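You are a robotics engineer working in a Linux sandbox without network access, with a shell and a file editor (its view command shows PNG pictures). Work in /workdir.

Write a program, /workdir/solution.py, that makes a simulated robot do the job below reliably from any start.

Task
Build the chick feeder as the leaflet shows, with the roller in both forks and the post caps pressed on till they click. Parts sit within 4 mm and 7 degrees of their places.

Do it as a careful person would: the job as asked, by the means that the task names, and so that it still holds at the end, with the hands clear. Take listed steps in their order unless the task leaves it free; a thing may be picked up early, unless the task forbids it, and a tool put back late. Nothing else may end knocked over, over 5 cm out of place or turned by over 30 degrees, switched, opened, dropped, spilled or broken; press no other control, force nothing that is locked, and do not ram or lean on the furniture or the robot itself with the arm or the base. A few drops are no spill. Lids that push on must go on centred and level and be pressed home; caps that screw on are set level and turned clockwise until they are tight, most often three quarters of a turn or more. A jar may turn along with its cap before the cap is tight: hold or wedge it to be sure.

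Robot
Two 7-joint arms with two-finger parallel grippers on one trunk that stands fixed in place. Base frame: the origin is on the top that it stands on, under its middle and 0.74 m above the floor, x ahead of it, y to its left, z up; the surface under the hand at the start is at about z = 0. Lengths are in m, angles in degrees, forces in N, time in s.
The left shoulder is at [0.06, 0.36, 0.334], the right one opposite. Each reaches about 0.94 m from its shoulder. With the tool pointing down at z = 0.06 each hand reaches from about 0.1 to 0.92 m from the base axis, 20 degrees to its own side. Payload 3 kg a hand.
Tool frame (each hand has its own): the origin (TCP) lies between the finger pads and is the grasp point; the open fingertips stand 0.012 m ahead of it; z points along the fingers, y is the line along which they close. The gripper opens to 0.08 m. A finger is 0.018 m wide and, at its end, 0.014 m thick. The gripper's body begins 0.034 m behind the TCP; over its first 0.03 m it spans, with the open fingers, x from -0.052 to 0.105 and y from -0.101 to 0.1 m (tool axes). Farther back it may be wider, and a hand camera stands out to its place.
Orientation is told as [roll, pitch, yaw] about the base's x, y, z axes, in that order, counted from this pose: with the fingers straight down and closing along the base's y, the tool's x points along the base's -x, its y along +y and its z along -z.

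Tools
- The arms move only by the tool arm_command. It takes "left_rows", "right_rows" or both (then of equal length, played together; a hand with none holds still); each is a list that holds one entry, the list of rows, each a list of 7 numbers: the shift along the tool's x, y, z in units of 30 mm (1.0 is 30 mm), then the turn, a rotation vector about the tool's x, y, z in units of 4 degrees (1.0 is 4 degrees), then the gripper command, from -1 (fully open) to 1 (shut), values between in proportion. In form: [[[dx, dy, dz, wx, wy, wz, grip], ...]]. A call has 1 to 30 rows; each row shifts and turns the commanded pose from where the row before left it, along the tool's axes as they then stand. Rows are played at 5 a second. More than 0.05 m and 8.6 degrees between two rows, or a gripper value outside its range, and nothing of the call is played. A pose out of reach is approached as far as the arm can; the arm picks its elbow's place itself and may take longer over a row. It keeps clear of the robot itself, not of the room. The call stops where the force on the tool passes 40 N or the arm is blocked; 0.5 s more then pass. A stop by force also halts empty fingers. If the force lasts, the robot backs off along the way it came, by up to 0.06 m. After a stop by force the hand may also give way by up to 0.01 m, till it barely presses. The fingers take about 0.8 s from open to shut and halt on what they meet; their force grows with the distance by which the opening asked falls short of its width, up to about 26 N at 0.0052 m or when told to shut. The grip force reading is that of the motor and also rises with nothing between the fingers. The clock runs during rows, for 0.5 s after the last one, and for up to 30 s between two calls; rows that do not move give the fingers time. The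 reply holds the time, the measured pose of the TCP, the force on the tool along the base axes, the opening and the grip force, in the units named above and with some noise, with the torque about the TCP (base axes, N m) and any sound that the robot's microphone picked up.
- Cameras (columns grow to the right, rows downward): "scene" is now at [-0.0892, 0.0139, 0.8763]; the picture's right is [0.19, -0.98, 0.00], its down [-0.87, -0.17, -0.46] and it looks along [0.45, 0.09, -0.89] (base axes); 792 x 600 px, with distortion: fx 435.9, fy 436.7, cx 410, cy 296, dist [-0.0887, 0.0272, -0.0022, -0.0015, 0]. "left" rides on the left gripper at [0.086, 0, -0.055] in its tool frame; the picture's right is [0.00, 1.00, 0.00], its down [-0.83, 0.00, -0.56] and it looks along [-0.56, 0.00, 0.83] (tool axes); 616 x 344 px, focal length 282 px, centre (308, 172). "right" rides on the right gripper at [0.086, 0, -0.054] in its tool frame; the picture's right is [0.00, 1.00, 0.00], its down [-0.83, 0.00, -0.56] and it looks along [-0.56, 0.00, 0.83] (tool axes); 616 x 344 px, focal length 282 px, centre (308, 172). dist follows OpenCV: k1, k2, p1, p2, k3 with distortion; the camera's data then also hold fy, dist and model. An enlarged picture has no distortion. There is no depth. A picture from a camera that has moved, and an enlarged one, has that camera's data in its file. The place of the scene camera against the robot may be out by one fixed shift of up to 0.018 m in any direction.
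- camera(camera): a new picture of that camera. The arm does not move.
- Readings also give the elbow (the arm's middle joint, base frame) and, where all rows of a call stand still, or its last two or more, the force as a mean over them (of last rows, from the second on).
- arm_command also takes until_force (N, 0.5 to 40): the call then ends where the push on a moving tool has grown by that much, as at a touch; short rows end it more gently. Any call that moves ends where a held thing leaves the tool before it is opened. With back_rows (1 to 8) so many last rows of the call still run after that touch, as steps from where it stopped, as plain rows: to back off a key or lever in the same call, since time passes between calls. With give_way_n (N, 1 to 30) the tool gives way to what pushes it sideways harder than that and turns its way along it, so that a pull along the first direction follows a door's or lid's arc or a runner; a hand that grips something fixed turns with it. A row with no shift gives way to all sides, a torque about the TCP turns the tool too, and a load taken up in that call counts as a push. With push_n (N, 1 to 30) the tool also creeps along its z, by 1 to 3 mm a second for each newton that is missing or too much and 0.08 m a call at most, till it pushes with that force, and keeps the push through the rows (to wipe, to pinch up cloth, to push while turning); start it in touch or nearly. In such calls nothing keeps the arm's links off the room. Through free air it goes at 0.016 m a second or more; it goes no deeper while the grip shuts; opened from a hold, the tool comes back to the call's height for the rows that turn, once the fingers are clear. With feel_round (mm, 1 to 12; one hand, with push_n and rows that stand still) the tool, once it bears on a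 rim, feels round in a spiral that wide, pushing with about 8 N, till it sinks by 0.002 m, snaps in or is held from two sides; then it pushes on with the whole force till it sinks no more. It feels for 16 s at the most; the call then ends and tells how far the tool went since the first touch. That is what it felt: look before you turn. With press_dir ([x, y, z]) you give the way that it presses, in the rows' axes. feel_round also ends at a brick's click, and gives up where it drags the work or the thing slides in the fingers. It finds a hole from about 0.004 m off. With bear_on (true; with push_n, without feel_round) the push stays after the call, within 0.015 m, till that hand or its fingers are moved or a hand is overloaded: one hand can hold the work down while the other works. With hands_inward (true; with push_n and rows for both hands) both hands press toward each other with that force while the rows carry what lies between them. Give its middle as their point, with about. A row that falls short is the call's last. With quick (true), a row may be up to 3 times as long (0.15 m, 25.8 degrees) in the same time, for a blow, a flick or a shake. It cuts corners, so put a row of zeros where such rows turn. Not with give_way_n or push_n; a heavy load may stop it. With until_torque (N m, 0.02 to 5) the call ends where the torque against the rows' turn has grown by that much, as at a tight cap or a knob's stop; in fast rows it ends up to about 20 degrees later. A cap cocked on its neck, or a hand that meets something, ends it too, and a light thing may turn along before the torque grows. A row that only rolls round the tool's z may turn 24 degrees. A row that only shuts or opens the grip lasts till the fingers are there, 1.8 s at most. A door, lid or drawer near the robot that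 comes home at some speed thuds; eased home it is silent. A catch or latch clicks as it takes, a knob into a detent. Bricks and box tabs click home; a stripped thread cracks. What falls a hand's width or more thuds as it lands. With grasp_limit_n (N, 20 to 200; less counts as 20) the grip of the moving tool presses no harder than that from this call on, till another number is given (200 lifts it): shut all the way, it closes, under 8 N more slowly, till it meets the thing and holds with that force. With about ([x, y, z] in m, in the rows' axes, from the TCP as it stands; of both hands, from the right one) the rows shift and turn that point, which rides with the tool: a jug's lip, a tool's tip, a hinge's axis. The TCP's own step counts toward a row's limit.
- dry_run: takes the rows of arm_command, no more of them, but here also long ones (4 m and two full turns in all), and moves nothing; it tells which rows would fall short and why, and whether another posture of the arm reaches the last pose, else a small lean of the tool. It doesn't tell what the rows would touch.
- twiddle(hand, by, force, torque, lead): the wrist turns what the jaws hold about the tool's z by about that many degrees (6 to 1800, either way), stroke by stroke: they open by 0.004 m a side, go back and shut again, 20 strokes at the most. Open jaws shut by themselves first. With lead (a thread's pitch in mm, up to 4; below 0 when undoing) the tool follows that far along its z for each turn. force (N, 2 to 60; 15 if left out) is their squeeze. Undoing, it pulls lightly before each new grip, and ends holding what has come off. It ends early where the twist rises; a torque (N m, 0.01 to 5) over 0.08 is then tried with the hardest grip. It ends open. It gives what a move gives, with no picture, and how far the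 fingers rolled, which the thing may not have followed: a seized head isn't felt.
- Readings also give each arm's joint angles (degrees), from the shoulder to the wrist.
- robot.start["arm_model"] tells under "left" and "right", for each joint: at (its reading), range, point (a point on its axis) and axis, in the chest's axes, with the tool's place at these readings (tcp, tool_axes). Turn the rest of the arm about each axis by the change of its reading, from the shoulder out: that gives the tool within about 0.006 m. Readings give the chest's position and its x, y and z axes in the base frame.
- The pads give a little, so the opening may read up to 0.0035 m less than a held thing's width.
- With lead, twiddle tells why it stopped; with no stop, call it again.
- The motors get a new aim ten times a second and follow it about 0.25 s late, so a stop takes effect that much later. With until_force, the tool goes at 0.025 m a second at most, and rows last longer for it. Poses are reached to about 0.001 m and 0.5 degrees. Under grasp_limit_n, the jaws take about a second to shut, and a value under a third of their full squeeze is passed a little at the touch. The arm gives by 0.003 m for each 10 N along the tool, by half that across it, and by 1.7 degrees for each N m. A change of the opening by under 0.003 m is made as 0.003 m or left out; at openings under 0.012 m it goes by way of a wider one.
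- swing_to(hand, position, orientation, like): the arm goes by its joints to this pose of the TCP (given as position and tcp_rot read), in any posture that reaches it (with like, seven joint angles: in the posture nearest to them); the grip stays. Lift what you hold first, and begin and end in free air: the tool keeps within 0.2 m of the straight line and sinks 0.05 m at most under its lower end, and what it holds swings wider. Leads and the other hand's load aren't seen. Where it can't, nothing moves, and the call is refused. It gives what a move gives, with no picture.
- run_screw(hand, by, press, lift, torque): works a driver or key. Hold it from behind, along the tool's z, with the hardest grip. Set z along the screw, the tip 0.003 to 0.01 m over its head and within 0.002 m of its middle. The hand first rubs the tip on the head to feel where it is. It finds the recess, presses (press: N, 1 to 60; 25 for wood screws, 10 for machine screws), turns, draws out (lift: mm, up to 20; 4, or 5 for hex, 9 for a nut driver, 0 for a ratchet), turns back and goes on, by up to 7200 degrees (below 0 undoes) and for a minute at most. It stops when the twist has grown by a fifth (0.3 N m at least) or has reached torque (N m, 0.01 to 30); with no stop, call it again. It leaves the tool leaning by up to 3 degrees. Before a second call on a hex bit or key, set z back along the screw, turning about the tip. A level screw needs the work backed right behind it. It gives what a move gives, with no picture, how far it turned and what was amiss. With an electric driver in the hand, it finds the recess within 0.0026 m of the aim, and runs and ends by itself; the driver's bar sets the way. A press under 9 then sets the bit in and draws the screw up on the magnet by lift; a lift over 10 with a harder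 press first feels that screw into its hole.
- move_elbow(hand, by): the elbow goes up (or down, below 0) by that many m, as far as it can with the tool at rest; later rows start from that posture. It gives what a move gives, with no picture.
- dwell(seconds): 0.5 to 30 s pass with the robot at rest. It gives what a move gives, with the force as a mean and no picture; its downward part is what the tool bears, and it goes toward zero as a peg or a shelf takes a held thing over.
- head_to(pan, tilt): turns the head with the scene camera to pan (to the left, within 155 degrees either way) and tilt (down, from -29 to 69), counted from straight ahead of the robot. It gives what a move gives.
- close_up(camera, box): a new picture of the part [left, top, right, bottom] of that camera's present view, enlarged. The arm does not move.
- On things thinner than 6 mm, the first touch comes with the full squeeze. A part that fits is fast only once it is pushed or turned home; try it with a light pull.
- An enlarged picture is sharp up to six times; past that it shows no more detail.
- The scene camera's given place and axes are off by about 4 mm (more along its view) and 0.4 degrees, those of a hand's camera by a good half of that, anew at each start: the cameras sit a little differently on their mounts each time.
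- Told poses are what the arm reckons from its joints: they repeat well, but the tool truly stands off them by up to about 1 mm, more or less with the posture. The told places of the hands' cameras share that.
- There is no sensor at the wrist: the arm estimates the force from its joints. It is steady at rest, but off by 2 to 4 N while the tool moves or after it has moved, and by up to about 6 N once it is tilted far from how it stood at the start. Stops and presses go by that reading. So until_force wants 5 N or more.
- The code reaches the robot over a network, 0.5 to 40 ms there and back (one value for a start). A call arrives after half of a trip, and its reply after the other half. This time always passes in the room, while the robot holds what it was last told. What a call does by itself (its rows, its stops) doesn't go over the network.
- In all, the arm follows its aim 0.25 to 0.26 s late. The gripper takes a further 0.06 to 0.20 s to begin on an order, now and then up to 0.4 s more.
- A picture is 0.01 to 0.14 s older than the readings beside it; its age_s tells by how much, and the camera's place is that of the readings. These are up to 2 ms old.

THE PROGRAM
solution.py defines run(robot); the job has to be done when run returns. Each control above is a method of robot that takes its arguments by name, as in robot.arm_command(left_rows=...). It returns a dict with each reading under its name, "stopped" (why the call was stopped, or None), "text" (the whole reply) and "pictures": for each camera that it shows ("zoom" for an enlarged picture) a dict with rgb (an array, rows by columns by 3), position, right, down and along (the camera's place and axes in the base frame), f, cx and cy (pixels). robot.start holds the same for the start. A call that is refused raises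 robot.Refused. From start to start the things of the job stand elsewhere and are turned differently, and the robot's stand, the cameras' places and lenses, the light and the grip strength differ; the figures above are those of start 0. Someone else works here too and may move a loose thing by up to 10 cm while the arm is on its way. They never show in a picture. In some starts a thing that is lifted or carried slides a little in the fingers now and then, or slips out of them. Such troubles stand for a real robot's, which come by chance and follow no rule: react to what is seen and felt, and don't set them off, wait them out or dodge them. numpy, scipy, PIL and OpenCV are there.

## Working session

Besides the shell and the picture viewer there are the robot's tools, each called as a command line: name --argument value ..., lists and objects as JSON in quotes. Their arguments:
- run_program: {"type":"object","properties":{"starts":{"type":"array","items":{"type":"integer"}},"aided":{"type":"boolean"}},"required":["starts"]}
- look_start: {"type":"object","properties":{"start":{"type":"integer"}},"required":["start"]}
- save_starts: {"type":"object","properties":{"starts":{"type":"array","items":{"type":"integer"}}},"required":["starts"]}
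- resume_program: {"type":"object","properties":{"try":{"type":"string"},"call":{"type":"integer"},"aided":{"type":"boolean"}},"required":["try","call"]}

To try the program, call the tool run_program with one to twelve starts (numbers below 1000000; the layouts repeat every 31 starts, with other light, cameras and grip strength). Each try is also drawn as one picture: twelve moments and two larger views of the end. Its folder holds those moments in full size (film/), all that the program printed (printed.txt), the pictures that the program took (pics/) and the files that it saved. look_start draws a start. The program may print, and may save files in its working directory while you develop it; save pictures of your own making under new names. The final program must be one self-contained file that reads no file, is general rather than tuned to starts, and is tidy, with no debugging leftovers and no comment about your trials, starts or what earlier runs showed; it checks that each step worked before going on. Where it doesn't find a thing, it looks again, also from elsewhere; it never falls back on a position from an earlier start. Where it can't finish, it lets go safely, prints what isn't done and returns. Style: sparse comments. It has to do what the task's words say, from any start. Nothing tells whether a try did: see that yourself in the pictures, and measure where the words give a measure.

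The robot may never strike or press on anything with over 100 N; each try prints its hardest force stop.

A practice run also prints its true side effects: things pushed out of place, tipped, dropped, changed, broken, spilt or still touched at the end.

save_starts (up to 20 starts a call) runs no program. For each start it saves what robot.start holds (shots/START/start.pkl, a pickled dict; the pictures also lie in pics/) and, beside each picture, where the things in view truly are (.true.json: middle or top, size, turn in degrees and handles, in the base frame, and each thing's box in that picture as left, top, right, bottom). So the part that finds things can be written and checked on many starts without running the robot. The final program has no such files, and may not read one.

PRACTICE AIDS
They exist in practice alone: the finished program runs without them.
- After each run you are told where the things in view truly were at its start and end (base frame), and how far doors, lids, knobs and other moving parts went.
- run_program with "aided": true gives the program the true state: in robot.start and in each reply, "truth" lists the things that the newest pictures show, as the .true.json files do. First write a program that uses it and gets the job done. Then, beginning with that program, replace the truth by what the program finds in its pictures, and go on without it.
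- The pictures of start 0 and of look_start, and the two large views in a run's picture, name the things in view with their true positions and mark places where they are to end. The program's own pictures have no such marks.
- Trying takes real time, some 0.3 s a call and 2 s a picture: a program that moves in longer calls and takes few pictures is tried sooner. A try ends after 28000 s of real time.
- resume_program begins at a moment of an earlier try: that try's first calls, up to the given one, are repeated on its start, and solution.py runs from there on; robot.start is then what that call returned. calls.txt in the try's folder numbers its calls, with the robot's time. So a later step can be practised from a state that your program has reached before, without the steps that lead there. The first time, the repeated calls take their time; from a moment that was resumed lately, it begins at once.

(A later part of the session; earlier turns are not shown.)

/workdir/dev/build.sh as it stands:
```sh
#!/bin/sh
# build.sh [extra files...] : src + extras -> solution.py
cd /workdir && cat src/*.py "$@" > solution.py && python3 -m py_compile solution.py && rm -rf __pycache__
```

```bash
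cd /workdir; cat src/f_rig.py src/g_plan.py
```

```text
# ---------------------------------------------------------------- the robot

OPEN = 0.08
FINEST = np.array([MM] * 3 + [0.5 * DEG] * 3)


class Dropped(Trouble):
    """The part has left the fingers."""


class Refusal(Trouble):
    """The robot will not make a move."""


def numbers(array):
    return np.asarray(array, float).tolist()


def raised(T, height, way=UP):
    return shift(*(way * height)) @ T


class Hand:
    """One arm. T is where its tool is, aim where it was told to be, hold the part's pose in the tool's frame."""

    def __init__(self, name, arm):
        self.name, self.arm = name, arm
        self.grip, self.way = -1.0, UP
        self.part = self.hold = self.held_width = self.way_out = None
        high = pose((0.45, arm.point[0, 1], 0.6)) @ POINTING_DOWN
        options = arm.postures(high)
        self.park = high, options[arm.strain(options).argmin()]

    def read(self, reply):
        def value(key):
            return np.array(reply[f"{self.name}_{key}"], float)

        self.T = pose(value("position")) @ spin(*value("tcp_rot")) @ POINTING_DOWN
        self.q, self.force = value("joint angles"), value("wrist_force")
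        self.width = float(value("gripper_width"))

    def empty(self):
        return self.width < self.held_width - min(self.held_width / 2, 6 * MM)

    def load(self):
        return [(self.part.shape, self.hold)] if self.part else []

    def blocks(self):
        """The hand and the arm as boxes that block a view."""
        return hand_at(self.T, self.width) + [(KNUCKLE, shift(*ball)) for ball in self.arm.place(self.q[None])[1][0]]

    def body(self):
        """Middles and radii of balls round the whole arm, its hand and what it holds."""
        middles, radii = beads(hand_at(np.eye(4), self.width) + self.load())
        return np.vstack([self.arm.place(self.q[None])[1][0], carry(self.T, middles)]), np.r_[self.arm.radius, radii]


class Rig:
    """Moves the hands and takes pictures."""

    def __init__(self, robot):
        self.robot, self.mounts, self.balance, self.heard = robot, Mounts(), {}, ""
        start = robot.start
        chest = pose(start["chest position"], np.array(start["chest axes"]).T)
        self.hands = [Hand(name, Arm(start["arm_model"][name], chest)) for name in HANDS]
        self.trunk = [(MAST, np.eye(4))] + [(FOOT, shift(*hand.arm.point[0, :2])) for hand in self.hands]
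        self.note(start)
        for hand in self.hands:
            hand.aim = hand.T
            hand.lens = carry(inverse(hand.T), start["pictures"][hand.name]["position"])

    def note(self, reply):
        for hand in self.hands:
            hand.read(reply)
        self.heard += str(reply.get("heard") or "")
        return reply

    def clicked(self):
        return "snap" in self.heard or "click" in self.heard

    def other(self, hand):
        return self.hands[hand is self.hands[0]]

    def moved(self, hand, reply, aim):
        self.note(reply)
        hand.aim = hand.T if aim is None or reply["stopped"] else aim
        if hand.part and hand.empty():
            raise Dropped(f"the {hand.part.shape.name} slipped out of the fingers")
        return reply["stopped"]

    def glide(self, hand, target, step=0.025, **options):
        """A straight move. Tells why it was stopped, if it was."""
        distance, angle = apart(hand.aim, target)
        count = int(np.clip(np.ceil(max(distance / step, angle / min(7.0, 300 * step))), 1, 30))
        rows, T, delta = [], hand.aim, offset(hand.aim, target) / count
        for _ in range(count):
            local = delta.reshape(2, 3) @ T[:3, :3]
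            rows.append(numbers([*local[0] / 0.03, *local[1] / (4 * DEG), hand.grip]))
            T = nudged(T, delta)
        reply = self.robot.arm_command(**{f"{hand.name}_rows": [rows]}, **options)
        return self.moved(hand, reply, target)

    def go(self, hand, target, **options):
        """A straight move through free air, which has to arrive."""
        stopped = self.glide(hand, target, **options)
        distance, angle = apart(hand.T, target)
        if distance > 2 * MM or angle > 1.5:
            hand.aim = hand.T
        if distance > 8 * MM or angle > 4:
            raise (Trouble if stopped else Refusal)(f"the {hand.name} hand fell short by {distance / MM:.0f} mm")

    def trim(self, hand, target, point=(0, 0, 0)):
        """Brings a point of the tool as near to its place at the target as the arm's finest steps allow."""
        for _ in range(3):
            delta = np.rint(offset(hand.T, target) / FINEST * 0.9) * FINEST
            delta[:3] = 0
            delta[:3] = np.rint((carry(target, point) - carry(nudged(hand.T, delta), point)) / MM * 0.95) * MM
            if not delta.any() or self.glide(hand, nudged(hand.aim, delta), step=0.01):
                return

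    def feel(self, hand, **options):
        """Presses straight down from where the tool is."""
        down = numbers(-UP @ hand.T[:3, :3])
        rows = [[0.0] * 6 + [hand.grip]] * 5
        return self.moved(hand, self.robot.arm_command(**{f"{hand.name}_rows": [rows]}, press_dir=down, **options), None)

    def jaws(self, hand, width):
        grip = float(np.clip(1 - 2 * width / OPEN, -1, 1))
        if grip != hand.grip:
            hand.grip = grip
            self.note(self.robot.arm_command(**{f"{hand.name}_rows": [[[0.0] * 6 + [grip]] * 2]}))

    def swing(self, hand, T, q):
        angles = Rotation.from_matrix((T @ inverse(POINTING_DOWN))[:3, :3]).as_euler("xyz", degrees=True)
        try:
            reply = self.robot.swing_to(hand=hand.name, position=numbers(T[:3, 3]), orientation=numbers(angles),
                                        like=numbers(q))
        except self.robot.Refused as refusal:
            raise Refusal(f"the {hand.name} arm cannot swing there: {refusal}")
        if self.moved(hand, reply, T):
            raise Trouble(f"the {hand.name} arm was stopped on its way")

    def view(self, picture, camera):
        blockers = list(self.trunk)
        for hand in self.hands:
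            if camera == hand.name:
                blockers += hand_at(hand.T, hand.width, boom=False)
                picture = dict(picture, position=carry(hand.T, hand.lens))  # the tool's reading is the finer one
            else:
                blockers += hand.blocks()
        return View(picture, camera, self.mounts.mend[camera], blockers, self.balance.get(camera, 1.0))

    def look(self, camera):
        return self.view(self.robot.camera(camera=camera)["pictures"][camera], camera)

    def zoom(self, frame):
        return self.view(self.robot.close_up(camera="scene", box=[int(e) for e in frame])["pictures"]["zoom"], "scene")

    def overview(self):
        """The whole table from the head, put together from enlarged pictures."""
        self.head = self.look("scene")
        view = copy.copy(self.head)
        width, height = view.size * 0.4
        far, near = np.clip(view.project([(0.72, 0, 0), (-0.05, 0, 0)])[0][:, 1], 0, view.size[1])
        frames = [(left, top, left + width, top + height)
                  for top in (far, near - height) for left in np.linspace(0, view.size[0] - width, 3)]
        view.sharpen([self.zoom(frame) for frame in frames], 2.5)
        return view

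    def close_up(self, points):
        """An enlarged picture of these points from the head."""
        camera = self.head
        pixels = camera.project(points)[0]
        half = np.maximum(np.ptp(pixels, axis=0) / 2 + 12, camera.size / 12)
        half = min((half / camera.size).max(), 0.5) * camera.size
        middle = np.clip((pixels.min(0) + pixels.max(0)) / 2, half, camera.size - half)
        return self.zoom([*(middle - half), *(middle + half)])


# ---------------------------------------------------------------- the room and the ways through it

JIG = Shape("jig", [box(186, 76, (-38, -25))])
STAND = Shape("stand", [box((0, 195), 210, (0, 4))])
RACKS = {HOOP: Shape("rack", [box(18, 55, (0, 20))]), DIVIDER: Shape("rack", [box(21, 34, (0, 17))]),
         POST: Shape("rack", [box(28, 28, (0, 26))])}


class Part:
    """A part at T. Its rest is its pose on the table, but for a turn about the vertical and a level shift."""

    def __init__(self, shape, T, rest):
        self.shape, self.T, self.rest = shape, T, rest
        self.built = self.held = self.handy = False
        self.failed = []
        self.settle()

    def settle(self):
        if self.rest is not None:
            flat = self.T @ inverse(self.rest)
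            lean = -np.arcsin(flat[2, 0]) / DEG * leans(self.shape, self.rest)
            self.T = pose((*flat[:2, 3], 0)) @ spin(z=heading_of(flat)) @ self.rest @ spin(y=lean)

    def distrust(self, hand, grasp):
        """What a grasp costs for being like those that have failed."""
        alike = [np.linalg.norm(old.T[:3, 3] - grasp.T[:3, 3]) < 12 * MM and abs(old.T[:3, 1] @ grasp.T[:3, 1]) > 0.9
                 for _, old in self.failed]
        return sum(alike) + 1.5 * self.failed.count((hand, grasp))

    @property
    def middle(self):
        return carry(self.T, self.shape.middle)


class Room:
    """What stands where."""

    def __init__(self, trunk, low, high):
        self.low, self.high = low, high
        (_, right), (far, left) = low / MM, high / MM
        beyond = [box((far + 50, far + 400), 2000, 1500), box(2000, (right - 400, right - 60), 1500),
                  box(2000, (left + 150, left + 900), (0, 290))]
        self.bounds = trunk + [(HEAD, np.eye(4)), (Shape("walls", beyond), np.eye(4))]
        self.fixed, self.parts, self.base = [], [], None
        self.to_come = []  # parts imagined in their places, when planning ahead

    def on_table(self, points):
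        return ((points[:, :2] > self.low) & (points[:, :2] < self.high)).all(1)

    def things(self, *without):
        gone = [shape for shape, _ in self.to_come]
        parts = [(p.shape, p.T) for p in self.parts if not p.held and p not in without and p.shape not in gone]
        return self.fixed + [(BASE, self.base), (JIG, self.base)] + parts + self.to_come

    def beside_base(self):
        return [thing for thing in self.things() if thing[0] not in (BASE, JIG)]

    def solids(self, *without):
        return Solids(self.bounds + self.things(*without))

    def loose(self, shape):
        return [p for p in self.parts if p.shape is shape and not p.built and not p.held]


class Grasp:
    """A way to take a part: T is the tool's pose in the part's frame before the jaws shut, shut the pose after.

    A grasp that is askew or aside lets the jaws turn or push the part into line.
    """

    def __init__(self, point, heading, width, cost, tilt=0, along=0, aside=0, askew=0):
        self.width, self.pushes = width * MM, bool(aside or askew)
        self.cost = cost + (tilt / 14) ** 2 + abs(aside) / 5 + (askew / 18) ** 2
        self.fine = abs(tilt) <= 30 and self.cost < 7
        rise = 12 * np.cos(tilt * DEG) + 9 * abs(np.sin(tilt * DEG)) - 12
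        centre, lean = shift(*np.array(point) * MM + UP * rise * MM) @ spin(z=heading), spin(y=tilt) @ POINTING_DOWN
        self.shut = centre @ shift(x=along * MM) @ lean
        self.T = centre @ spin(z=askew) @ shift(along * MM, aside * MM) @ lean
        across_jaws = width * (np.cos(askew * DEG) + abs(np.sin(askew * DEG)))
        self.opening = min((across_jaws + 18 + 2 * abs(aside)) * MM, OPEN)


def grasps(point, heading, width, cost=0.0, tilts=(15, 30, 45), alongs=(), asides=(), askews=(), lean=15):
    def both(values):
        return [0] + [s * v for v in values for s in (-1, 1)]

    return [Grasp(point, heading + side, width, cost + abs(along) / lean, tilt, along, aside, askew)
            for side, tilt, along, aside, askew in itertools.product((0, 180), *map(both, (tilts, alongs, asides, askews)))]


GRASPS = {
    TROUGH: grasps((0, 0, 26), 0, 56, alongs=(35, 70, 100)),
    DIVIDER: grasps((0, 0, 52), 0, 50) + grasps((0, 0, 52), 90, 5, 0.5),
    HOOP: grasps((0, 0, 93.7), 90, 5, tilts=(15, 30)),
    POST: grasps((0, 0, 133), 0, 26, tilts=(15, 30)) + grasps((0, 0, 133), 90, 26, 0.5, tilts=(15, 30)),
    ROLLER: grasps((0, 0, 3), 0, 26, alongs=(30, 60, 90, 120), asides=(20,)) + [
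        grasp for end in (-147, 147) for grasp in grasps((end, 0, 2), 0, 6, 12.0)],
    CAP: [grasp for heading in (0, 90) for grasp in grasps(
        (0, 0, 15), heading, 34, tilts=(15, 30, 45, 60), alongs=(13,), asides=(12,), askews=(20, 38), lean=2)],
}
HOVER = 0.085
Plan = namedtuple("Plan", "cost part hand grasp seat")


class Planner:
    """Chooses postures and ways that keep an arm, its hand and its load clear of everything."""

    def __init__(self, rig, room):
        self.rig, self.room = rig, room

    def hand_gap(self, T, width, solids):
        """How far the hand is from coming too near to anything; below zero it is."""
        fingers, body = hand_at(T, width)[:2], hand_at(T, width)[2:]
        lowest = min(carry(P, shape.corners)[:, 2].min() for shape, P in fingers + body)
        if lowest < 1.5 * MM or Solids(fingers).gap(solids) < 0.8 * MM:
            return -1.0
        return Solids(body).gap(solids) - 5 * MM

    def arm_gap(self, hand, q, solids, other, tool=None):
        """The least distance from the arm to anything at each posture; with tool, also from these balls on it."""
        arm = hand.arm
        tools, balls = arm.place(q)
        own, own_radii = beads(hand_at(np.eye(4), OPEN / 2)) if tool is None else tool
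        own = own @ tools[:, :3, :3].transpose(0, 2, 1) + tools[:, None, :3, 3]
        moving = np.concatenate([balls[:, arm.trunk:], own], 1)
        radii = np.r_[arm.radius[arm.trunk:], own_radii]
        count = len(radii) if tool else len(arm.radius) - arm.trunk
        room = solids.distance(moving[:, :count].reshape(-1, 3)).reshape(len(q), -1)
        gap = (np.minimum(room, moving[:, :count, 2]) - radii[:count]).min(1)
        fore = arm.wrist - arm.trunk
        between = np.linalg.norm(moving[:, fore:, None] - balls[:, None, :arm.trunk], axis=3)
        gap = np.minimum(gap, (between - radii[fore:, None] - arm.radius[:arm.trunk]).min((1, 2)) - 0.03)
        between = cdist(moving.reshape(-1, 3), other[0]) - other[1]
        return np.minimum(gap, (between.min(1).reshape(len(q), -1) - radii).min(1) - 0.03)

    def parked_body(self, hand):
        idle = copy.copy(hand)
        (idle.T, idle.q), idle.part = hand.park, None
        return idle.body()

    def reach(self, hand, poses, width, solids, other, give=0.0):
        """The cost and the first posture of going through the poses, or None. Give narrows the margins."""
        gaps, arm, most = [], hand.arm, 9 + give / MM
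        for T in poses[::-1]:
            gaps.append(self.hand_gap(T, width, solids))
            if gaps[-1] < -give:
                return None
        options = arm.postures(poses[-1])
        if not len(options):
            return None
        options = options[np.argsort(arm.strain(options))]
        options = options[np.sort(np.unique(np.rint(options[:, :6] / 10), axis=0, return_index=True)[1])[:40]]
        room = self.arm_gap(hand, options, solids, other)
        costs = np.where(room > 5 * MM - give, arm.strain(options) + 20 * np.maximum(0, 0.05 - room), np.inf)
        for _ in range(3):
            q, cost = options[costs.argmin()], costs.min()
            costs[np.abs(options - q).max(1) < 25] = np.inf
            for T in poses[-2::-1]:
                q = arm.follow(q, T) if cost < most else None
                if q is None or self.arm_gap(hand, q[None], solids, other)[0] < 5 * MM - give:
                    break
                cost = max(cost, arm.strain(q[None])[0])
            else:
                if cost < most:
                    return cost + 80 * max(0, 0.015 - min(gaps)), q
        return None

    def approach(self, hand, T, width, solids, other, height=HOVER, give=0.0):
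        """The cost, the direction and the first posture of the best way in to T, or None."""
        leaning = T[2, 2] > -0.99 and height == HOVER
        for way in [UP] + [-T[:3, 2], unit(-T[:3, 2] * (2, 2, 1))] * bool(leaning):
            found = self.reach(hand, [raised(T, h, way) for h in np.linspace(height, 0, 4)], width, solids, other, give)
            if found:
                return found[0], way, found[1]
        return None

    def plan(self, part, seats, height, fine=True):
        """The best hand, grasp, way in, posture and seat for taking the part to one of the seats, or None."""
        around, there = self.room.solids(), self.room.solids(part)
        others = {hand: self.parked_body(self.rig.other(hand)) for hand in self.rig.hands}
        best, known = None, {}
        cradled = Solids([(part.shape, part.T)]).gap(Solids(self.room.fixed)) < 5 * MM
        options = [(grasp.cost + part.distrust(hand, grasp), grasp, hand)
                   for grasp, hand in itertools.product(GRASPS[part.shape], self.rig.hands)
                   if (grasp.fine or not fine) and not (cradled and grasp.pushes)]
        for least, grasp, hand in sorted(options, key=lambda option: option[0]):
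            if best and least + 0.4 > best.cost:
                break
            pick = self.approach(hand, part.T @ grasp.T, grasp.opening, around, others[hand])
            for seat in seats if pick else ():
                T = seat @ grasp.shut
                key = (hand, grasp.width, *np.round(T, 3).ravel())
                if key not in known:
                    known[key] = self.approach(hand, T, grasp.width + 12 * MM, there, others[hand], height)
                if known[key]:
                    travel = np.abs(np.r_[known[key][2] - pick[2], pick[2] - hand.q]).sum() / 1500
                    cost = least + pick[0] + known[key][0] + travel
                    if not best or cost < best.cost:
                        best = Plan(cost, part, hand, grasp, seat)
        return best

    def plan_ahead(self, part, seats, height, to_come):
        self.room.to_come = to_come
        plan = self.plan(part, seats, height)
        self.room.to_come = []
        return plan

    def free_spots(self, part, seats, height, to_come=(), count=3):
        """Poses on the open table from which the part can well be taken to its seats."""
        solids, was = self.room.solids(part), part.T
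        spots = grid(np.arange(150, 720, 40), np.arange(-640, 641, 40), 0)
        spots = spots[self.room.on_table(spots + (0.1, 0.1, 0)) & self.room.on_table(spots - (0.1, 0.1, 0))]
        heading = heading_of(was)
        options = []
        for turned in range(0, 180 if part.shape is not CAP else 90, 30):
            rest = spin(z=heading + turned) @ LOOKS[part.shape].rests[0]
            points = carry(raised(rest, 0.02), LOOKS[part.shape].core[::3])
            room = solids.distance((spots[:, None] + points).reshape(-1, 3)).reshape(len(spots), -1).min(1)
            costs = np.linalg.norm(spots - part.middle, axis=1) + 8 * np.maximum(0, 0.09 - room)
            options += [(costs[i], shift(*spots[i]) @ rest) for i in np.flatnonzero(room > 0.04)]
        tried, found = [], []
        for _, T in sorted(options, key=lambda o: o[0]):
            if len(found) < count and len(tried) < 25 and all(apart(T, other)[0] > 0.07 for other in tried):
                tried.append(T)
                part.T = T
                plan = self.plan_ahead(part, seats, height, list(to_come))
                found += [T] * bool(plan and plan.cost < 2.5)
        part.T = was
        return [T @ twin for T in found for twin in part.shape.twins if twin[2, 2] > 0]

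    def vantages(self, hands, points, distance, headings, slant):
        """Hands, poses and postures from which a camera sees the points, from about that far and that way."""
        miss = np.random.default_rng(0).normal(size=(1200, 6)) * np.linspace(0, 1.5, 1200)[:, None]
        heading = np.resize(headings, len(miss)) + 20 * miss[:, 0]
        sights = Rotation.from_euler("yz", np.column_stack([12 * miss[:, 1] - slant, heading]), degrees=True).apply(-UP)
        eyes = points.mean(0) - sights * distance * np.exp(0.2 * miss[:, 2:3])
        turns = np.column_stack([15 * miss[:, 3], 20 * miss[:, 4] + 0.7 * (34 - slant), heading + 40 * miss[:, 5]])
        options = []
        for eye, angles, cost in zip(eyes, turns, (miss ** 2) @ (1, 1, 1, 0.4, 0.2, 0.2)):
            T = shift(*eye) @ spin(*angles) @ POINTING_DOWN @ shift(*-CAMERA[:3, 3])
            seen = carry(inverse(T @ CAMERA), points)
            flat = seen[:, :2] / np.maximum(seen[:, 2:], MM)
            if (np.abs(flat) < (0.95, 0.55)).all():
                options.append((cost + 6 * (flat.mean(0) ** 2).sum(), eye, T))
        options.sort(key=lambda option: option[0])
        rooms = {hand: Solids(self.room.bounds + self.room.things() + self.rig.other(hand).blocks()) for hand in hands}
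        others, found = {hand: self.rig.other(hand).body() for hand in hands}, []
        for (cost, eye, T), hand in itertools.product(options, hands):
            while found and found[0][0] < cost + 1.5:
                yield found.pop(0)[1:]
            hidden = rooms[hand].hide(eye, points) | Solids(hand_at(T, hand.width, boom=False)).hide(eye, points)
            if hidden.mean() < 0.45 and self.hand_gap(T, hand.width, rooms[hand]) > 0.015:
                reached = self.reach(hand, [T], hand.width, rooms[hand], others[hand])
                if reached:
                    cost += 4 * hidden.mean() + reached[0] + np.abs(reached[1] - hand.q).sum() / 500
                    found = sorted(found + [(cost, hand, T, reached[1])], key=lambda option: option[0])
        yield from (option[1:] for option in found)

    def routes(self, hand, goal, refused=()):
        """Lists of postures that lead to the goal posture by swings that touch nothing, plain ones first."""
        arm, solids, other = hand.arm, self.room.solids(), self.rig.other(hand).body()
        tool, ends = beads(hand_at(np.eye(4), hand.width) + hand.load()), np.array([hand.q, goal])
        gaps, poses = self.arm_gap(hand, ends, solids, other, tool), arm.place(ends)[0]
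        lean = max(30, 10 + np.arccos(np.clip(-poses[:, 2, 2], -1, 1)).max() / DEG) if hand.part else 80

        def clear(a, b):
            if any(np.abs(np.array([a, b]) - leg).max() < 20 for leg in refused):
                return False
            path = np.linspace(a, b, int(np.abs(b - a).max() / 2.5) + 4)
            for some in (path[::-5], path):
                tools = arm.place(some)[0]
                away = np.linalg.norm(tools[:, None, :3, 3] - poses[:, :3, 3], axis=2)
                need = np.minimum(0.03, (gaps - 3 * MM + 0.08 * away).min(1))
                if (tools[:, 2, 2] > -np.cos(lean * DEG)).any() or (self.arm_gap(hand, some, solids, other, tool) < need).any():
                    return False
            return True

        def exits(q):
            found = [q]
            for way in (UP, unit((1, 0, 1)), unit((1, np.sign(arm.point[0, 1]), 1))):
                rung, T = q, arm.place(q[None])[0][0]
                for _ in range(6 if way is UP else 3):
                    T = raised(T, 0.06, way)
                    rung = arm.follow(rung, T) if T[2, 3] < 0.56 else None
                    if rung is None or not clear(q, rung):
                        break
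                    found.append(rung)
            return found

        def shortened(path):
            reached = next(i for i in range(len(path) - 1, 0, -1) if i == 1 or clear(path[0], path[i]))
            return [path[reached]] + (shortened(path[reached:]) if reached < len(path) - 1 else [])

        if clear(hand.q, goal):
            yield [goal]
        outs, ins = exits(hand.q), exits(goal)
        for i, j in sorted(itertools.product(range(len(outs)), range(len(ins))), key=lambda p: (sum(p), max(p)))[1:60]:
            if clear(outs[i], ins[j]):
                yield [outs[i]] * (i > 0) + [ins[j]] * (j > 0) + [goal]
        trees = [[[end[0]]] + [[end[0], q] for q in end[1:]] for end in (outs, ins)]  # each branch from its root on
        noise, weights = np.random.default_rng(0), np.array([1, 1, 0.8, 0.8, 0.4, 0.4, 0.2])
        for turn_of in range(1200):
            grown, met = trees[turn_of % 2], trees[1 - turn_of % 2]
            aim = noise.normal(grown[noise.integers(len(grown))][-1] + noise.random() * (ends[1 - turn_of % 2] - ends[turn_of % 2]) / 2,
                               noise.uniform(4, 20) / weights ** 0.5)
            branch = min(grown, key=lambda b: np.linalg.norm((b[-1] - aim) * weights))
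            if arm.slack(aim).min() > 4 and clear(branch[-1], aim):
                grown.append(branch + [aim])
                nearest = min(met, key=lambda b: np.linalg.norm((b[-1] - aim) * weights))
                if clear(aim, nearest[-1]):
                    yield shortened((grown[-1] + nearest[::-1])[::1 - 2 * (turn_of % 2)])
```

```bash
cd /workdir; dev/build.sh dev/dbg.py; cat dev/s.sh; ls runs | tail -5; df -h /workdir | tail -1
```

```text
#!/bin/sh
# s.sh RUNPREFIX : short summary of each log of that call
for d in /workdir/runs/$1*/; do echo "== $(basename $d) built $(grep -c BUILT $d/log.txt) snaps $(grep -c snap $d/log.txt) $(tail -1 $d/log.txt)"; grep -E "!!|REFUSED|FETCH|fetched|Error|enter [1-9]|enter . False|thud|missing \['" $d/log.txt | sed 's/^ *//' | cut -c1-${W:-110} | uniq -c | sed 's/^ *1 / /' | head -${N:-10}; done
032_start26
032_start27
032_start28
032_start29
032_start30
/dev/vda        252G  8.9G   73G  11% /
```

run_program --starts '[59,81,82,62,63,64,65,66,68,69]' --aided true

```text
start 59: the program ran to its end; ended at 556 s after 461 calls; force stops 0; side effects: none; picture: runs/033_start59/film.png
truly, at the start (base frame, m): feed trough middle [0.148, 0.171, 0.02], turned -152.0 degrees; wire hoop middle [0.415, -0.149, 0.052], turned -90.0 degrees; wire hoop middle [0.415, -0.193, 0.052], turned -90.0 degrees; wire hoop middle [0.415, -0.237, 0.052], turned -90.0 degrees; wire hoop middle [0.415, -0.281, 0.052], turned -90.0 degrees; wire hoop middle [0.415, -0.325, 0.052], turned -90.0 degrees; trough divider middle [0.28, -0.15, 0.033], turned -90.0 degrees; forked post middle [0.375, 0.48, 0.076], turned -90.0 degrees; trough divider middle [0.28, -0.2, 0.033], turned -90.0 degrees; forked post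 middle [0.375, 0.405, 0.076], turned -90.0 degrees; guard roller middle [0.34, 0.335, 0.017], turned 0.0 degrees; post cap middle [0.275, -0.273, 0.009], turned 1.0 degrees; post cap middle [0.165, -0.258, 0.009], turned 98.0 degrees; leaflet middle [0.638, 0.005, 0.133], turned -98.0 degrees; feeder base middle [0.385, 0.09, 0.019], turned -90.0 degrees
truly, at the end (base frame, m): feed trough middle [0.384, 0.091, 0.051], turned -90.0 degrees; wire hoop middle [0.386, -0.006, 0.064], turned -90.0 degrees; wire hoop middle [0.386, 0.089, 0.064], turned -90.0 degrees; wire hoop middle [0.385, 0.041, 0.064], turned -90.0 degrees; wire hoop middle [0.385, 0.14, 0.064], turned -90.0 degrees; wire hoop middle [0.385, 0.186, 0.064], turned -90.0 degrees; trough divider middle [0.384, 0.067, 0.063], turned -90.0 degrees; forked post middle [0.385, -0.053, 0.087], turned 90.0 degrees; trough divider middle [0.384, 0.115, 0.063], turned -90.0 degrees; forked post middle [0.385, 0.233, 0.087], turned -90.0 degrees; guard roller middle [0.386, 0.09, 0.136], turned -90.0 degrees; post cap middle [0.385, -0.053, 0.16], turned 1.0 degrees; post cap middle [0.385, 0.233, 0.16], turned 90.0 degrees
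The feeder is built.

start 81: the program ran to its end; ended at 570 s after 460 calls; force stops 0; side effects: none; picture: runs/033_start81/film.png
truly, at the start (base frame, m): feed trough middle [0.176, 0.002, 0.02], turned 100.0 degrees; wire hoop middle [0.415, -0.249, 0.052], turned -90.0 degrees; wire hoop middle [0.415, -0.293, 0.052], turned -90.0 degrees; wire hoop middle [0.415, -0.337, 0.052], turned -90.0 degrees; wire hoop middle [0.415, -0.381, 0.052], turned -90.0 degrees; wire hoop middle [0.415, -0.425, 0.052], turned -90.0 degrees; trough divider middle [0.28, -0.25, 0.033], turned -90.0 degrees; forked post middle [0.375, 0.38, 0.076], turned -90.0 degrees; trough divider middle [0.28, -0.3, 0.033], turned -90.0 degrees; forked post middle [0.375, 0.305, 0.076], turned -90.0 degrees; guard roller middle [0.528, 0.249, 0.013], turned 89.0 degrees; post cap middle [0.32, -0.354, 0.009], turned -5.0 degrees; post cap middle [0.316, -0.455, 0.009], turned -134.0 degrees; leaflet middle [0.643, -0.14, 0.133], turned -91.0 degrees; feeder base middle [0.385, -0.01, 0.019], turned -90.0 degrees
truly, at the end (base frame, m): feed trough middle [0.384, -0.01, 0.051], turned 90.0 degrees; wire hoop middle [0.385, -0.106, 0.064], turned -90.0 degrees; wire hoop middle [0.385, -0.056, 0.064], turned -90.0 degrees; wire hoop middle [0.384, -0.01, 0.064], turned -90.0 degrees; wire hoop middle [0.385, 0.086, 0.064], turned -90.0 degrees; wire hoop middle [0.386, 0.037, 0.064], turned -90.0 degrees; trough divider middle [0.384, -0.034, 0.063], turned -90.0 degrees; forked post middle [0.385, 0.133, 0.087], turned -90.0 degrees; trough divider middle [0.384, 0.014, 0.063], turned -90.0 degrees; forked post middle [0.385, -0.153, 0.087], turned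 -90.0 degrees; guard roller middle [0.386, -0.012, 0.136], turned 90.0 degrees; post cap middle [0.385, -0.153, 0.16], turned 0.0 degrees; post cap middle [0.385, 0.133, 0.16], turned -89.0 degrees
The feeder is built.

start 82: the program ran to its end; ended at 701 s after 560 calls; force stops 0; side effects: none; picture: runs/033_start82/film.png
truly, at the start (base frame, m): feed trough middle [0.134, 0.087, 0.02], turned 104.0 degrees; wire hoop middle [0.415, -0.15, 0.052], turned -90.0 degrees; wire hoop middle [0.415, -0.194, 0.052], turned -90.0 degrees; wire hoop middle [0.415, -0.238, 0.052], turned -90.0 degrees; wire hoop middle [0.415, -0.282, 0.052], turned -90.0 degrees; wire hoop middle [0.415, -0.326, 0.052], turned -90.0 degrees; trough divider middle [0.28, -0.15, 0.033], turned -90.0 degrees; forked post middle [0.375, 0.48, 0.076], turned -90.0 degrees; trough divider middle [0.28, -0.2, 0.033], turned -90.0 degrees; forked post middle [0.375, 0.405, 0.076], turned -90.0 degrees; guard roller middle [0.34, 0.335, 0.017], turned 0.0 degrees; post cap middle [0.236, -0.021, 0.009], turned 57.0 degrees; post cap middle [0.31, -0.278, 0.009], turned 20.0 degrees; leaflet middle [0.615, 0.076, 0.133], turned -99.0 degrees; feeder base middle [0.385, 0.09, 0.019], turned -90.0 degrees
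truly, at the end (base frame, m): feed trough middle [0.386, 0.09, 0.051], turned 90.0 degrees; wire hoop middle [0.386, -0.006, 0.064], turned -90.0 degrees; wire hoop middle [0.386, 0.042, 0.064], turned -90.0 degrees; wire hoop middle [0.385, 0.09, 0.064], turned -90.0 degrees; wire hoop middle [0.385, 0.138, 0.064], turned -90.0 degrees; wire hoop middle [0.386, 0.186, 0.064], turned -90.0 degrees; trough divider middle [0.386, 0.066, 0.063], turned -90.0 degrees; forked post middle [0.385, -0.053, 0.087], turned 90.0 degrees; trough divider middle [0.386, 0.114, 0.063], turned -90.0 degrees; forked post middle [0.385, 0.233, 0.087], turned -90.0 degrees; guard roller middle [0.386, 0.091, 0.136], turned -90.0 degrees; post cap middle [0.385, 0.233, 0.16], turned 91.0 degrees; post cap middle [0.385, -0.052, 0.16], turned 0.0 degrees
The feeder is built.

start 62: the program ran to its end; ended at 582 s after 473 calls; force stops 0; side effects: none; picture: runs/033_start62/film.png
truly, at the start (base frame, m): feed trough middle [0.217, 0.078, 0.02], turned 73.0 degrees; wire hoop middle [0.415, -0.15, 0.052], turned -90.0 degrees; wire hoop middle [0.415, -0.194, 0.052], turned -90.0 degrees; wire hoop middle [0.415, -0.238, 0.052], turned -90.0 degrees; wire hoop middle [0.415, -0.282, 0.052], turned -90.0 degrees; wire hoop middle [0.415, -0.326, 0.052], turned -90.0 degrees; trough divider middle [0.28, -0.15, 0.033], turned -90.0 degrees; forked post middle [0.375, 0.48, 0.076], turned -90.0 degrees; trough divider middle [0.28, -0.2, 0.033], turned -90.0 degrees; forked post middle [0.375, 0.405, 0.076], turned -90.0 degrees; guard roller middle [0.34, 0.335, 0.017], turned 0.0 degrees; post cap middle [0.511, -0.026, 0.009], turned -123.0 degrees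; post cap middle [0.275, -0.345, 0.009], turned -86.0 degrees; leaflet middle [0.667, 0.109, 0.133], turned -85.0 degrees; feeder base middle [0.385, 0.09, 0.019], turned -90.0 degrees
truly, at the end (base frame, m): feed trough middle [0.385, 0.09, 0.051], turned 90.0 degrees; wire hoop middle [0.385, 0.044, 0.064], turned -90.0 degrees; wire hoop middle [0.385, -0.006, 0.064], turned -90.0 degrees; wire hoop middle [0.385, 0.092, 0.064], turned -90.0 degrees; wire hoop middle [0.385, 0.138, 0.064], turned -90.0 degrees; wire hoop middle [0.385, 0.186, 0.064], turned -91.0 degrees; trough divider middle [0.385, 0.067, 0.063], turned -90.0 degrees; forked post middle [0.386, -0.053, 0.087], turned 90.0 degrees; trough divider middle [0.384, 0.114, 0.063], turned -90.0 degrees; forked post middle [0.385, 0.233, 0.087], turned -90.0 degrees; guard roller middle [0.386, 0.091, 0.136], turned -90.0 degrees; post cap middle [0.386, -0.053, 0.16], turned -90.0 degrees; post cap middle [0.385, 0.233, 0.16], turned -89.0 degrees
The feeder is built.

start 63: the program ran to its end; ended at 587 s after 462 calls; force stops 0; side effects: none; picture: runs/033_start63/film.png
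truly, at the start (base frame, m): feed trough middle [0.185, 0.154, 0.02], turned -118.0 degrees; wire hoop middle [0.415, -0.15, 0.052], turned -90.0 degrees; wire hoop middle [0.415, -0.194, 0.052], turned -90.0 degrees; wire hoop middle [0.415, -0.238, 0.052], turned -90.0 degrees; wire hoop middle [0.415, -0.282, 0.052], turned -90.0 degrees; wire hoop middle [0.415, -0.326, 0.052], turned -90.0 degrees; trough divider middle [0.28, -0.15, 0.033], turned -90.0 degrees; forked post middle [0.375, 0.48, 0.076], turned -90.0 degrees; trough divider middle [0.28, -0.2, 0.033], turned -90.0 degrees; forked post middle [0.375, 0.405, 0.076], turned -90.0 degrees; guard roller middle [0.34, 0.335, 0.017], turned 0.0 degrees; post cap middle [0.521, -0.1, 0.009], turned 137.0 degrees; post cap middle [0.182, -0.265, 0.009], turned -135.0 degrees; leaflet middle [0.671, 0.098, 0.133], turned -90.0 degrees; feeder base middle [0.385, 0.09, 0.019], turned -90.0 degrees
truly, at the end (base frame, m): feed trough middle [0.385, 0.09, 0.051], turned -90.0 degrees; wire hoop middle [0.385, -0.008, 0.064], turned -90.0 degrees; wire hoop middle [0.385, 0.042, 0.064], turned -90.0 degrees; wire hoop middle [0.384, 0.09, 0.064], turned -90.0 degrees; wire hoop middle [0.384, 0.138, 0.064], turned -90.0 degrees; wire hoop middle [0.385, 0.188, 0.064], turned -90.0 degrees; trough divider middle [0.385, 0.067, 0.063], turned -90.0 degrees; forked post middle [0.385, -0.053, 0.087], turned 90.0 degrees; trough divider middle [0.386, 0.115, 0.063], turned -90.0 degrees; forked post middle [0.384, 0.233, 0.087], turned -90.0 degrees; guard roller middle [0.385, 0.091, 0.136], turned -90.0 degrees; post cap middle [0.385, -0.053, 0.16], turned 90.0 degrees; post cap middle [0.384, 0.233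, 0.16], turned -180.0 degrees
The feeder is built.

start 64: the program ran to its end; ended at 575 s after 468 calls; force stops 0; side effects: none; picture: runs/033_start64/film.png
truly, at the start (base frame, m): feed trough middle [0.205, 0.041, 0.02], turned -70.0 degrees; wire hoop middle [0.415, -0.249, 0.052], turned -90.0 degrees; wire hoop middle [0.415, -0.293, 0.052], turned -90.0 degrees; wire hoop middle [0.415, -0.337, 0.052], turned -90.0 degrees; wire hoop middle [0.415, -0.381, 0.052], turned -90.0 degrees; wire hoop middle [0.415, -0.425, 0.052], turned -90.0 degrees; trough divider middle [0.28, -0.25, 0.033], turned -90.0 degrees; forked post middle [0.375, 0.38, 0.076], turned -90.0 degrees; trough divider middle [0.28, -0.3, 0.033], turned -90.0 degrees; forked post middle [0.375, 0.305, 0.076], turned -90.0 degrees; guard roller middle [0.285, 0.372, 0.013], turned 90.0 degrees; post cap middle [0.524, -0.202, 0.009], turned -119.0 degrees; post cap middle [0.224, -0.161, 0.009], turned -144.0 degrees; leaflet middle [0.639, 0.067, 0.133], turned -96.0 degrees; feeder base middle [0.385, -0.01, 0.019], turned -90.0 degrees
truly, at the end (base frame, m): feed trough middle [0.384, -0.01, 0.051], turned -90.0 degrees; wire hoop middle [0.386, -0.106, 0.064], turned -90.0 degrees; wire hoop middle [0.385, -0.058, 0.064], turned -90.0 degrees; wire hoop middle [0.385, -0.011, 0.064], turned -90.0 degrees; wire hoop middle [0.386, 0.088, 0.064], turned -90.0 degrees; wire hoop middle [0.385, 0.04, 0.064], turned -90.0 degrees; trough divider middle [0.384, -0.034, 0.063], turned -90.0 degrees; forked post middle [0.385, 0.133, 0.087], turned -90.0 degrees; trough divider middle [0.384, 0.014, 0.063], turned -90.0 degrees; forked post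 middle [0.386, -0.153, 0.087], turned -90.0 degrees; guard roller middle [0.386, -0.008, 0.136], turned 90.0 degrees; post cap middle [0.385, 0.133, 0.16], turned -90.0 degrees; post cap middle [0.386, -0.153, 0.16], turned -90.0 degrees
The feeder is built.

start 65: the program ran to its end; ended at 1106 s after 711 calls; force stops 0; side effects: none; picture: runs/033_start65/film.png
truly, at the start (base frame, m): feed trough middle [0.117, -0.047, 0.02], turned -100.0 degrees; wire hoop middle [0.365, -0.299, 0.052], turned -90.0 degrees; wire hoop middle [0.365, -0.343, 0.052], turned -90.0 degrees; wire hoop middle [0.365, -0.387, 0.052], turned -90.0 degrees; wire hoop middle [0.365, -0.431, 0.052], turned -90.0 degrees; wire hoop middle [0.365, -0.475, 0.052], turned -90.0 degrees; trough divider middle [0.23, -0.3, 0.033], turned -90.0 degrees; forked post middle [0.325, 0.33, 0.076], turned -90.0 degrees; trough divider middle [0.23, -0.35, 0.033], turned -90.0 degrees; forked post middle [0.325, 0.255, 0.076], turned -90.0 degrees; guard roller middle [0.2, 0.185, 0.017], turned -174.0 degrees; post cap middle [0.032, -0.153, 0.009], turned 172.0 degrees; post cap middle [0.474, -0.249, 0.009], turned 128.0 degrees; leaflet middle [0.615, -0.127, 0.133], turned -90.0 degrees; feeder base middle [0.335, -0.06, 0.019], turned -90.0 degrees
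truly, at the end (base frame, m): feed trough middle [0.335, -0.058, 0.051], turned -90.0 degrees; wire hoop middle [0.365, -0.299, 0.052], turned -90.0 degrees; wire hoop middle [0.365, -0.343, 0.052], turned -90.0 degrees; wire hoop middle [0.365, -0.387, 0.052], turned -90.0 degrees; wire hoop middle [0.365, -0.431, 0.052], turned -90.0 degrees; wire hoop middle [0.365, -0.475, 0.052], turned -90.0 degrees; trough divider middle [0.336, -0.083, 0.063], turned -90.0 degrees; forked post middle [0.325, 0.33, 0.076], turned -90.0 degrees; trough divider middle [0.194, 0.035, 0.025], turned 29.0 degrees; forked post middle [0.325, 0.255, 0.076], turned -90.0 degrees; guard roller middle [0.2, 0.185, 0.017], turned -174.0 degrees; post cap middle [0.032, -0.153, 0.009], turned 172.0 degrees; post cap middle [0.474, -0.249, 0.009], turned 128.0 degrees
Stopped: the divider has been moved.
Not done: divider, hoop, hoop, hoop, hoop, hoop, post, post, roller, cap, cap.

start 66: the program ran to its end; ended at 748 s after 538 calls; force stops 0; side effects: none; picture: runs/033_start66/film.png
truly, at the start (base frame, m): feed trough middle [0.121, -0.02, 0.02], turned 75.0 degrees; wire hoop middle [0.415, -0.249, 0.052], turned -90.0 degrees; wire hoop middle [0.415, -0.293, 0.052], turned -90.0 degrees; wire hoop middle [0.415, -0.337, 0.052], turned -90.0 degrees; wire hoop middle [0.415, -0.381, 0.052], turned -90.0 degrees; wire hoop middle [0.415, -0.425, 0.052], turned -90.0 degrees; trough divider middle [0.28, -0.25, 0.033], turned -90.0 degrees; forked post middle [0.375, 0.38, 0.076], turned -90.0 degrees; trough divider middle [0.28, -0.3, 0.033], turned -90.0 degrees; forked post middle [0.375, 0.305, 0.076], turned -90.0 degrees; guard roller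 middle [0.34, 0.235, 0.017], turned 0.0 degrees; post cap middle [0.485, -0.083, 0.009], turned 107.0 degrees; post cap middle [0.264, -0.481, 0.009], turned 79.0 degrees; leaflet middle [0.633, -0.034, 0.133], turned -90.0 degrees; feeder base middle [0.385, -0.01, 0.019], turned -90.0 degrees
truly, at the end (base frame, m): feed trough middle [0.384, -0.011, 0.051], turned 90.0 degrees; wire hoop middle [0.385, -0.107, 0.064], turned -90.0 degrees; wire hoop middle [0.385, -0.059, 0.064], turned -90.0 degrees; wire hoop middle [0.385, -0.01, 0.064], turned -90.0 degrees; wire hoop middle [0.386, 0.087, 0.064], turned -90.0 degrees; wire hoop middle [0.386, 0.039, 0.064], turned -90.0 degrees; trough divider middle [0.384, -0.035, 0.063], turned -90.0 degrees; forked post middle [0.386, 0.133, 0.087], turned -90.0 degrees; trough divider middle [0.384, 0.014, 0.063], turned -90.0 degrees; forked post middle [0.384, -0.154, 0.087], turned -90.0 degrees; guard roller middle [0.385, -0.01, 0.136], turned -91.0 degrees; post cap middle [0.384, -0.154, 0.16], turned 89.0 degrees; post cap middle [0.386, 0.132, 0.16], turned 90.0 degrees
The feeder is built.

start 68: the program ran to its end; ended at 716 s after 529 calls; force stops 0; side effects: none; picture: runs/033_start68/film.png
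truly, at the start (base frame, m): feed trough middle [0.165, -0.14, 0.02], turned -104.0 degrees; wire hoop middle [0.415, -0.449, 0.052], turned -90.0 degrees; wire hoop middle [0.415, -0.493, 0.052], turned -90.0 degrees; wire hoop middle [0.415, -0.537, 0.052], turned -90.0 degrees; wire hoop middle [0.415, -0.581, 0.052], turned -90.0 degrees; wire hoop middle [0.415, -0.625, 0.052], turned -90.0 degrees; trough divider middle [0.28, -0.45, 0.033], turned -90.0 degrees; forked post middle [0.375, 0.18, 0.076], turned -90.0 degrees; trough divider middle [0.28, -0.5, 0.033], turned -90.0 degrees; forked post middle [0.375, 0.105, 0.076], turned -90.0 degrees; guard roller middle [0.34, 0.035, 0.017], turned 0.0 degrees; post cap middle [0.225, -0.343, 0.009], turned -175.0 degrees; leaflet middle [0.638, -0.244, 0.133], turned -82.0 degrees; feeder base middle [0.385, -0.21, 0.019], turned -90.0 degrees
truly, at the end (base frame, m): feed trough middle [0.386, -0.211, 0.051], turned -90.0 degrees; wire hoop middle [0.385, -0.114, 0.064], turned -90.0 degrees; wire hoop middle [0.386, -0.306, 0.064], turned -90.0 degrees; wire hoop middle [0.385, -0.258, 0.064], turned -90.0 degrees; wire hoop middle [0.386, -0.21, 0.064], turned -90.0 degrees; wire hoop middle [0.386, -0.162, 0.064], turned -90.0 degrees; trough divider middle [0.387, -0.186, 0.063], turned -90.0 degrees; forked post middle [0.385, -0.067, 0.087], turned -90.0 degrees; trough divider middle [0.387, -0.235, 0.063], turned -90.0 degrees; forked post middle [0.386, -0.353, 0.087], turned -90.0 degrees; guard roller middle [0.386, -0.208, 0.136], turned -90.0 degrees; post cap middle [0.386, -0.352, 0.16], turned 180.0 degrees; post cap middle [0.385, -0.067, 0.16], turned -90.0 degrees
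The feeder is built.

start 69: the program ran to its end; ended at 563 s after 447 calls; force stops 0; side effects: none; picture: runs/033_start69/film.png
truly, at the start (base frame, m): feed trough middle [0.178, 0.058, 0.02], turned 122.0 degrees; wire hoop middle [0.415, -0.1, 0.052], turned -90.0 degrees; wire hoop middle [0.415, -0.144, 0.052], turned -90.0 degrees; wire hoop middle [0.415, -0.188, 0.052], turned -90.0 degrees; wire hoop middle [0.415, -0.232, 0.052], turned -90.0 degrees; wire hoop middle [0.415, -0.276, 0.052], turned -90.0 degrees; trough divider middle [0.28, -0.1, 0.033], turned -90.0 degrees; forked post middle [0.375, 0.53, 0.076], turned -90.0 degrees; trough divider middle [0.28, -0.15, 0.033], turned -90.0 degrees; forked post middle [0.375, 0.455, 0.076], turned -90.0 degrees; guard roller middle [0.34, 0.385, 0.017], turned 0.0 degrees; post cap middle [0.37, -0.315, 0.009], turned 107.0 degrees; post cap middle [0.198, -0.213, 0.009], turned 4.0 degrees; leaflet middle [0.596, 0.062, 0.133], turned -86.0 degrees; feeder base middle [0.385, 0.14, 0.019], turned -90.0 degrees
truly, at the end (base frame, m): feed trough middle [0.384, 0.139, 0.051], turned 90.0 degrees; wire hoop middle [0.386, 0.14, 0.064], turned -90.0 degrees; wire hoop middle [0.386, 0.045, 0.064], turned -90.0 degrees; wire hoop middle [0.385, 0.092, 0.064], turned -90.0 degrees; wire hoop middle [0.385, 0.188, 0.064], turned -90.0 degrees; wire hoop middle [0.385, 0.236, 0.064], turned -89.0 degrees; trough divider middle [0.384, 0.115, 0.063], turned -90.0 degrees; forked post middle [0.385, -0.003, 0.087], turned 90.0 degrees; trough divider middle [0.384, 0.164, 0.063], turned -90.0 degrees; forked post middle [0.385, 0.283, 0.087], turned -90.0 degrees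; guard roller middle [0.386, 0.14, 0.136], turned -90.0 degrees; post cap middle [0.385, -0.003, 0.16], turned 90.0 degrees; post cap middle [0.385, 0.283, 0.16], turned 0.0 degrees
The feeder is built.
```

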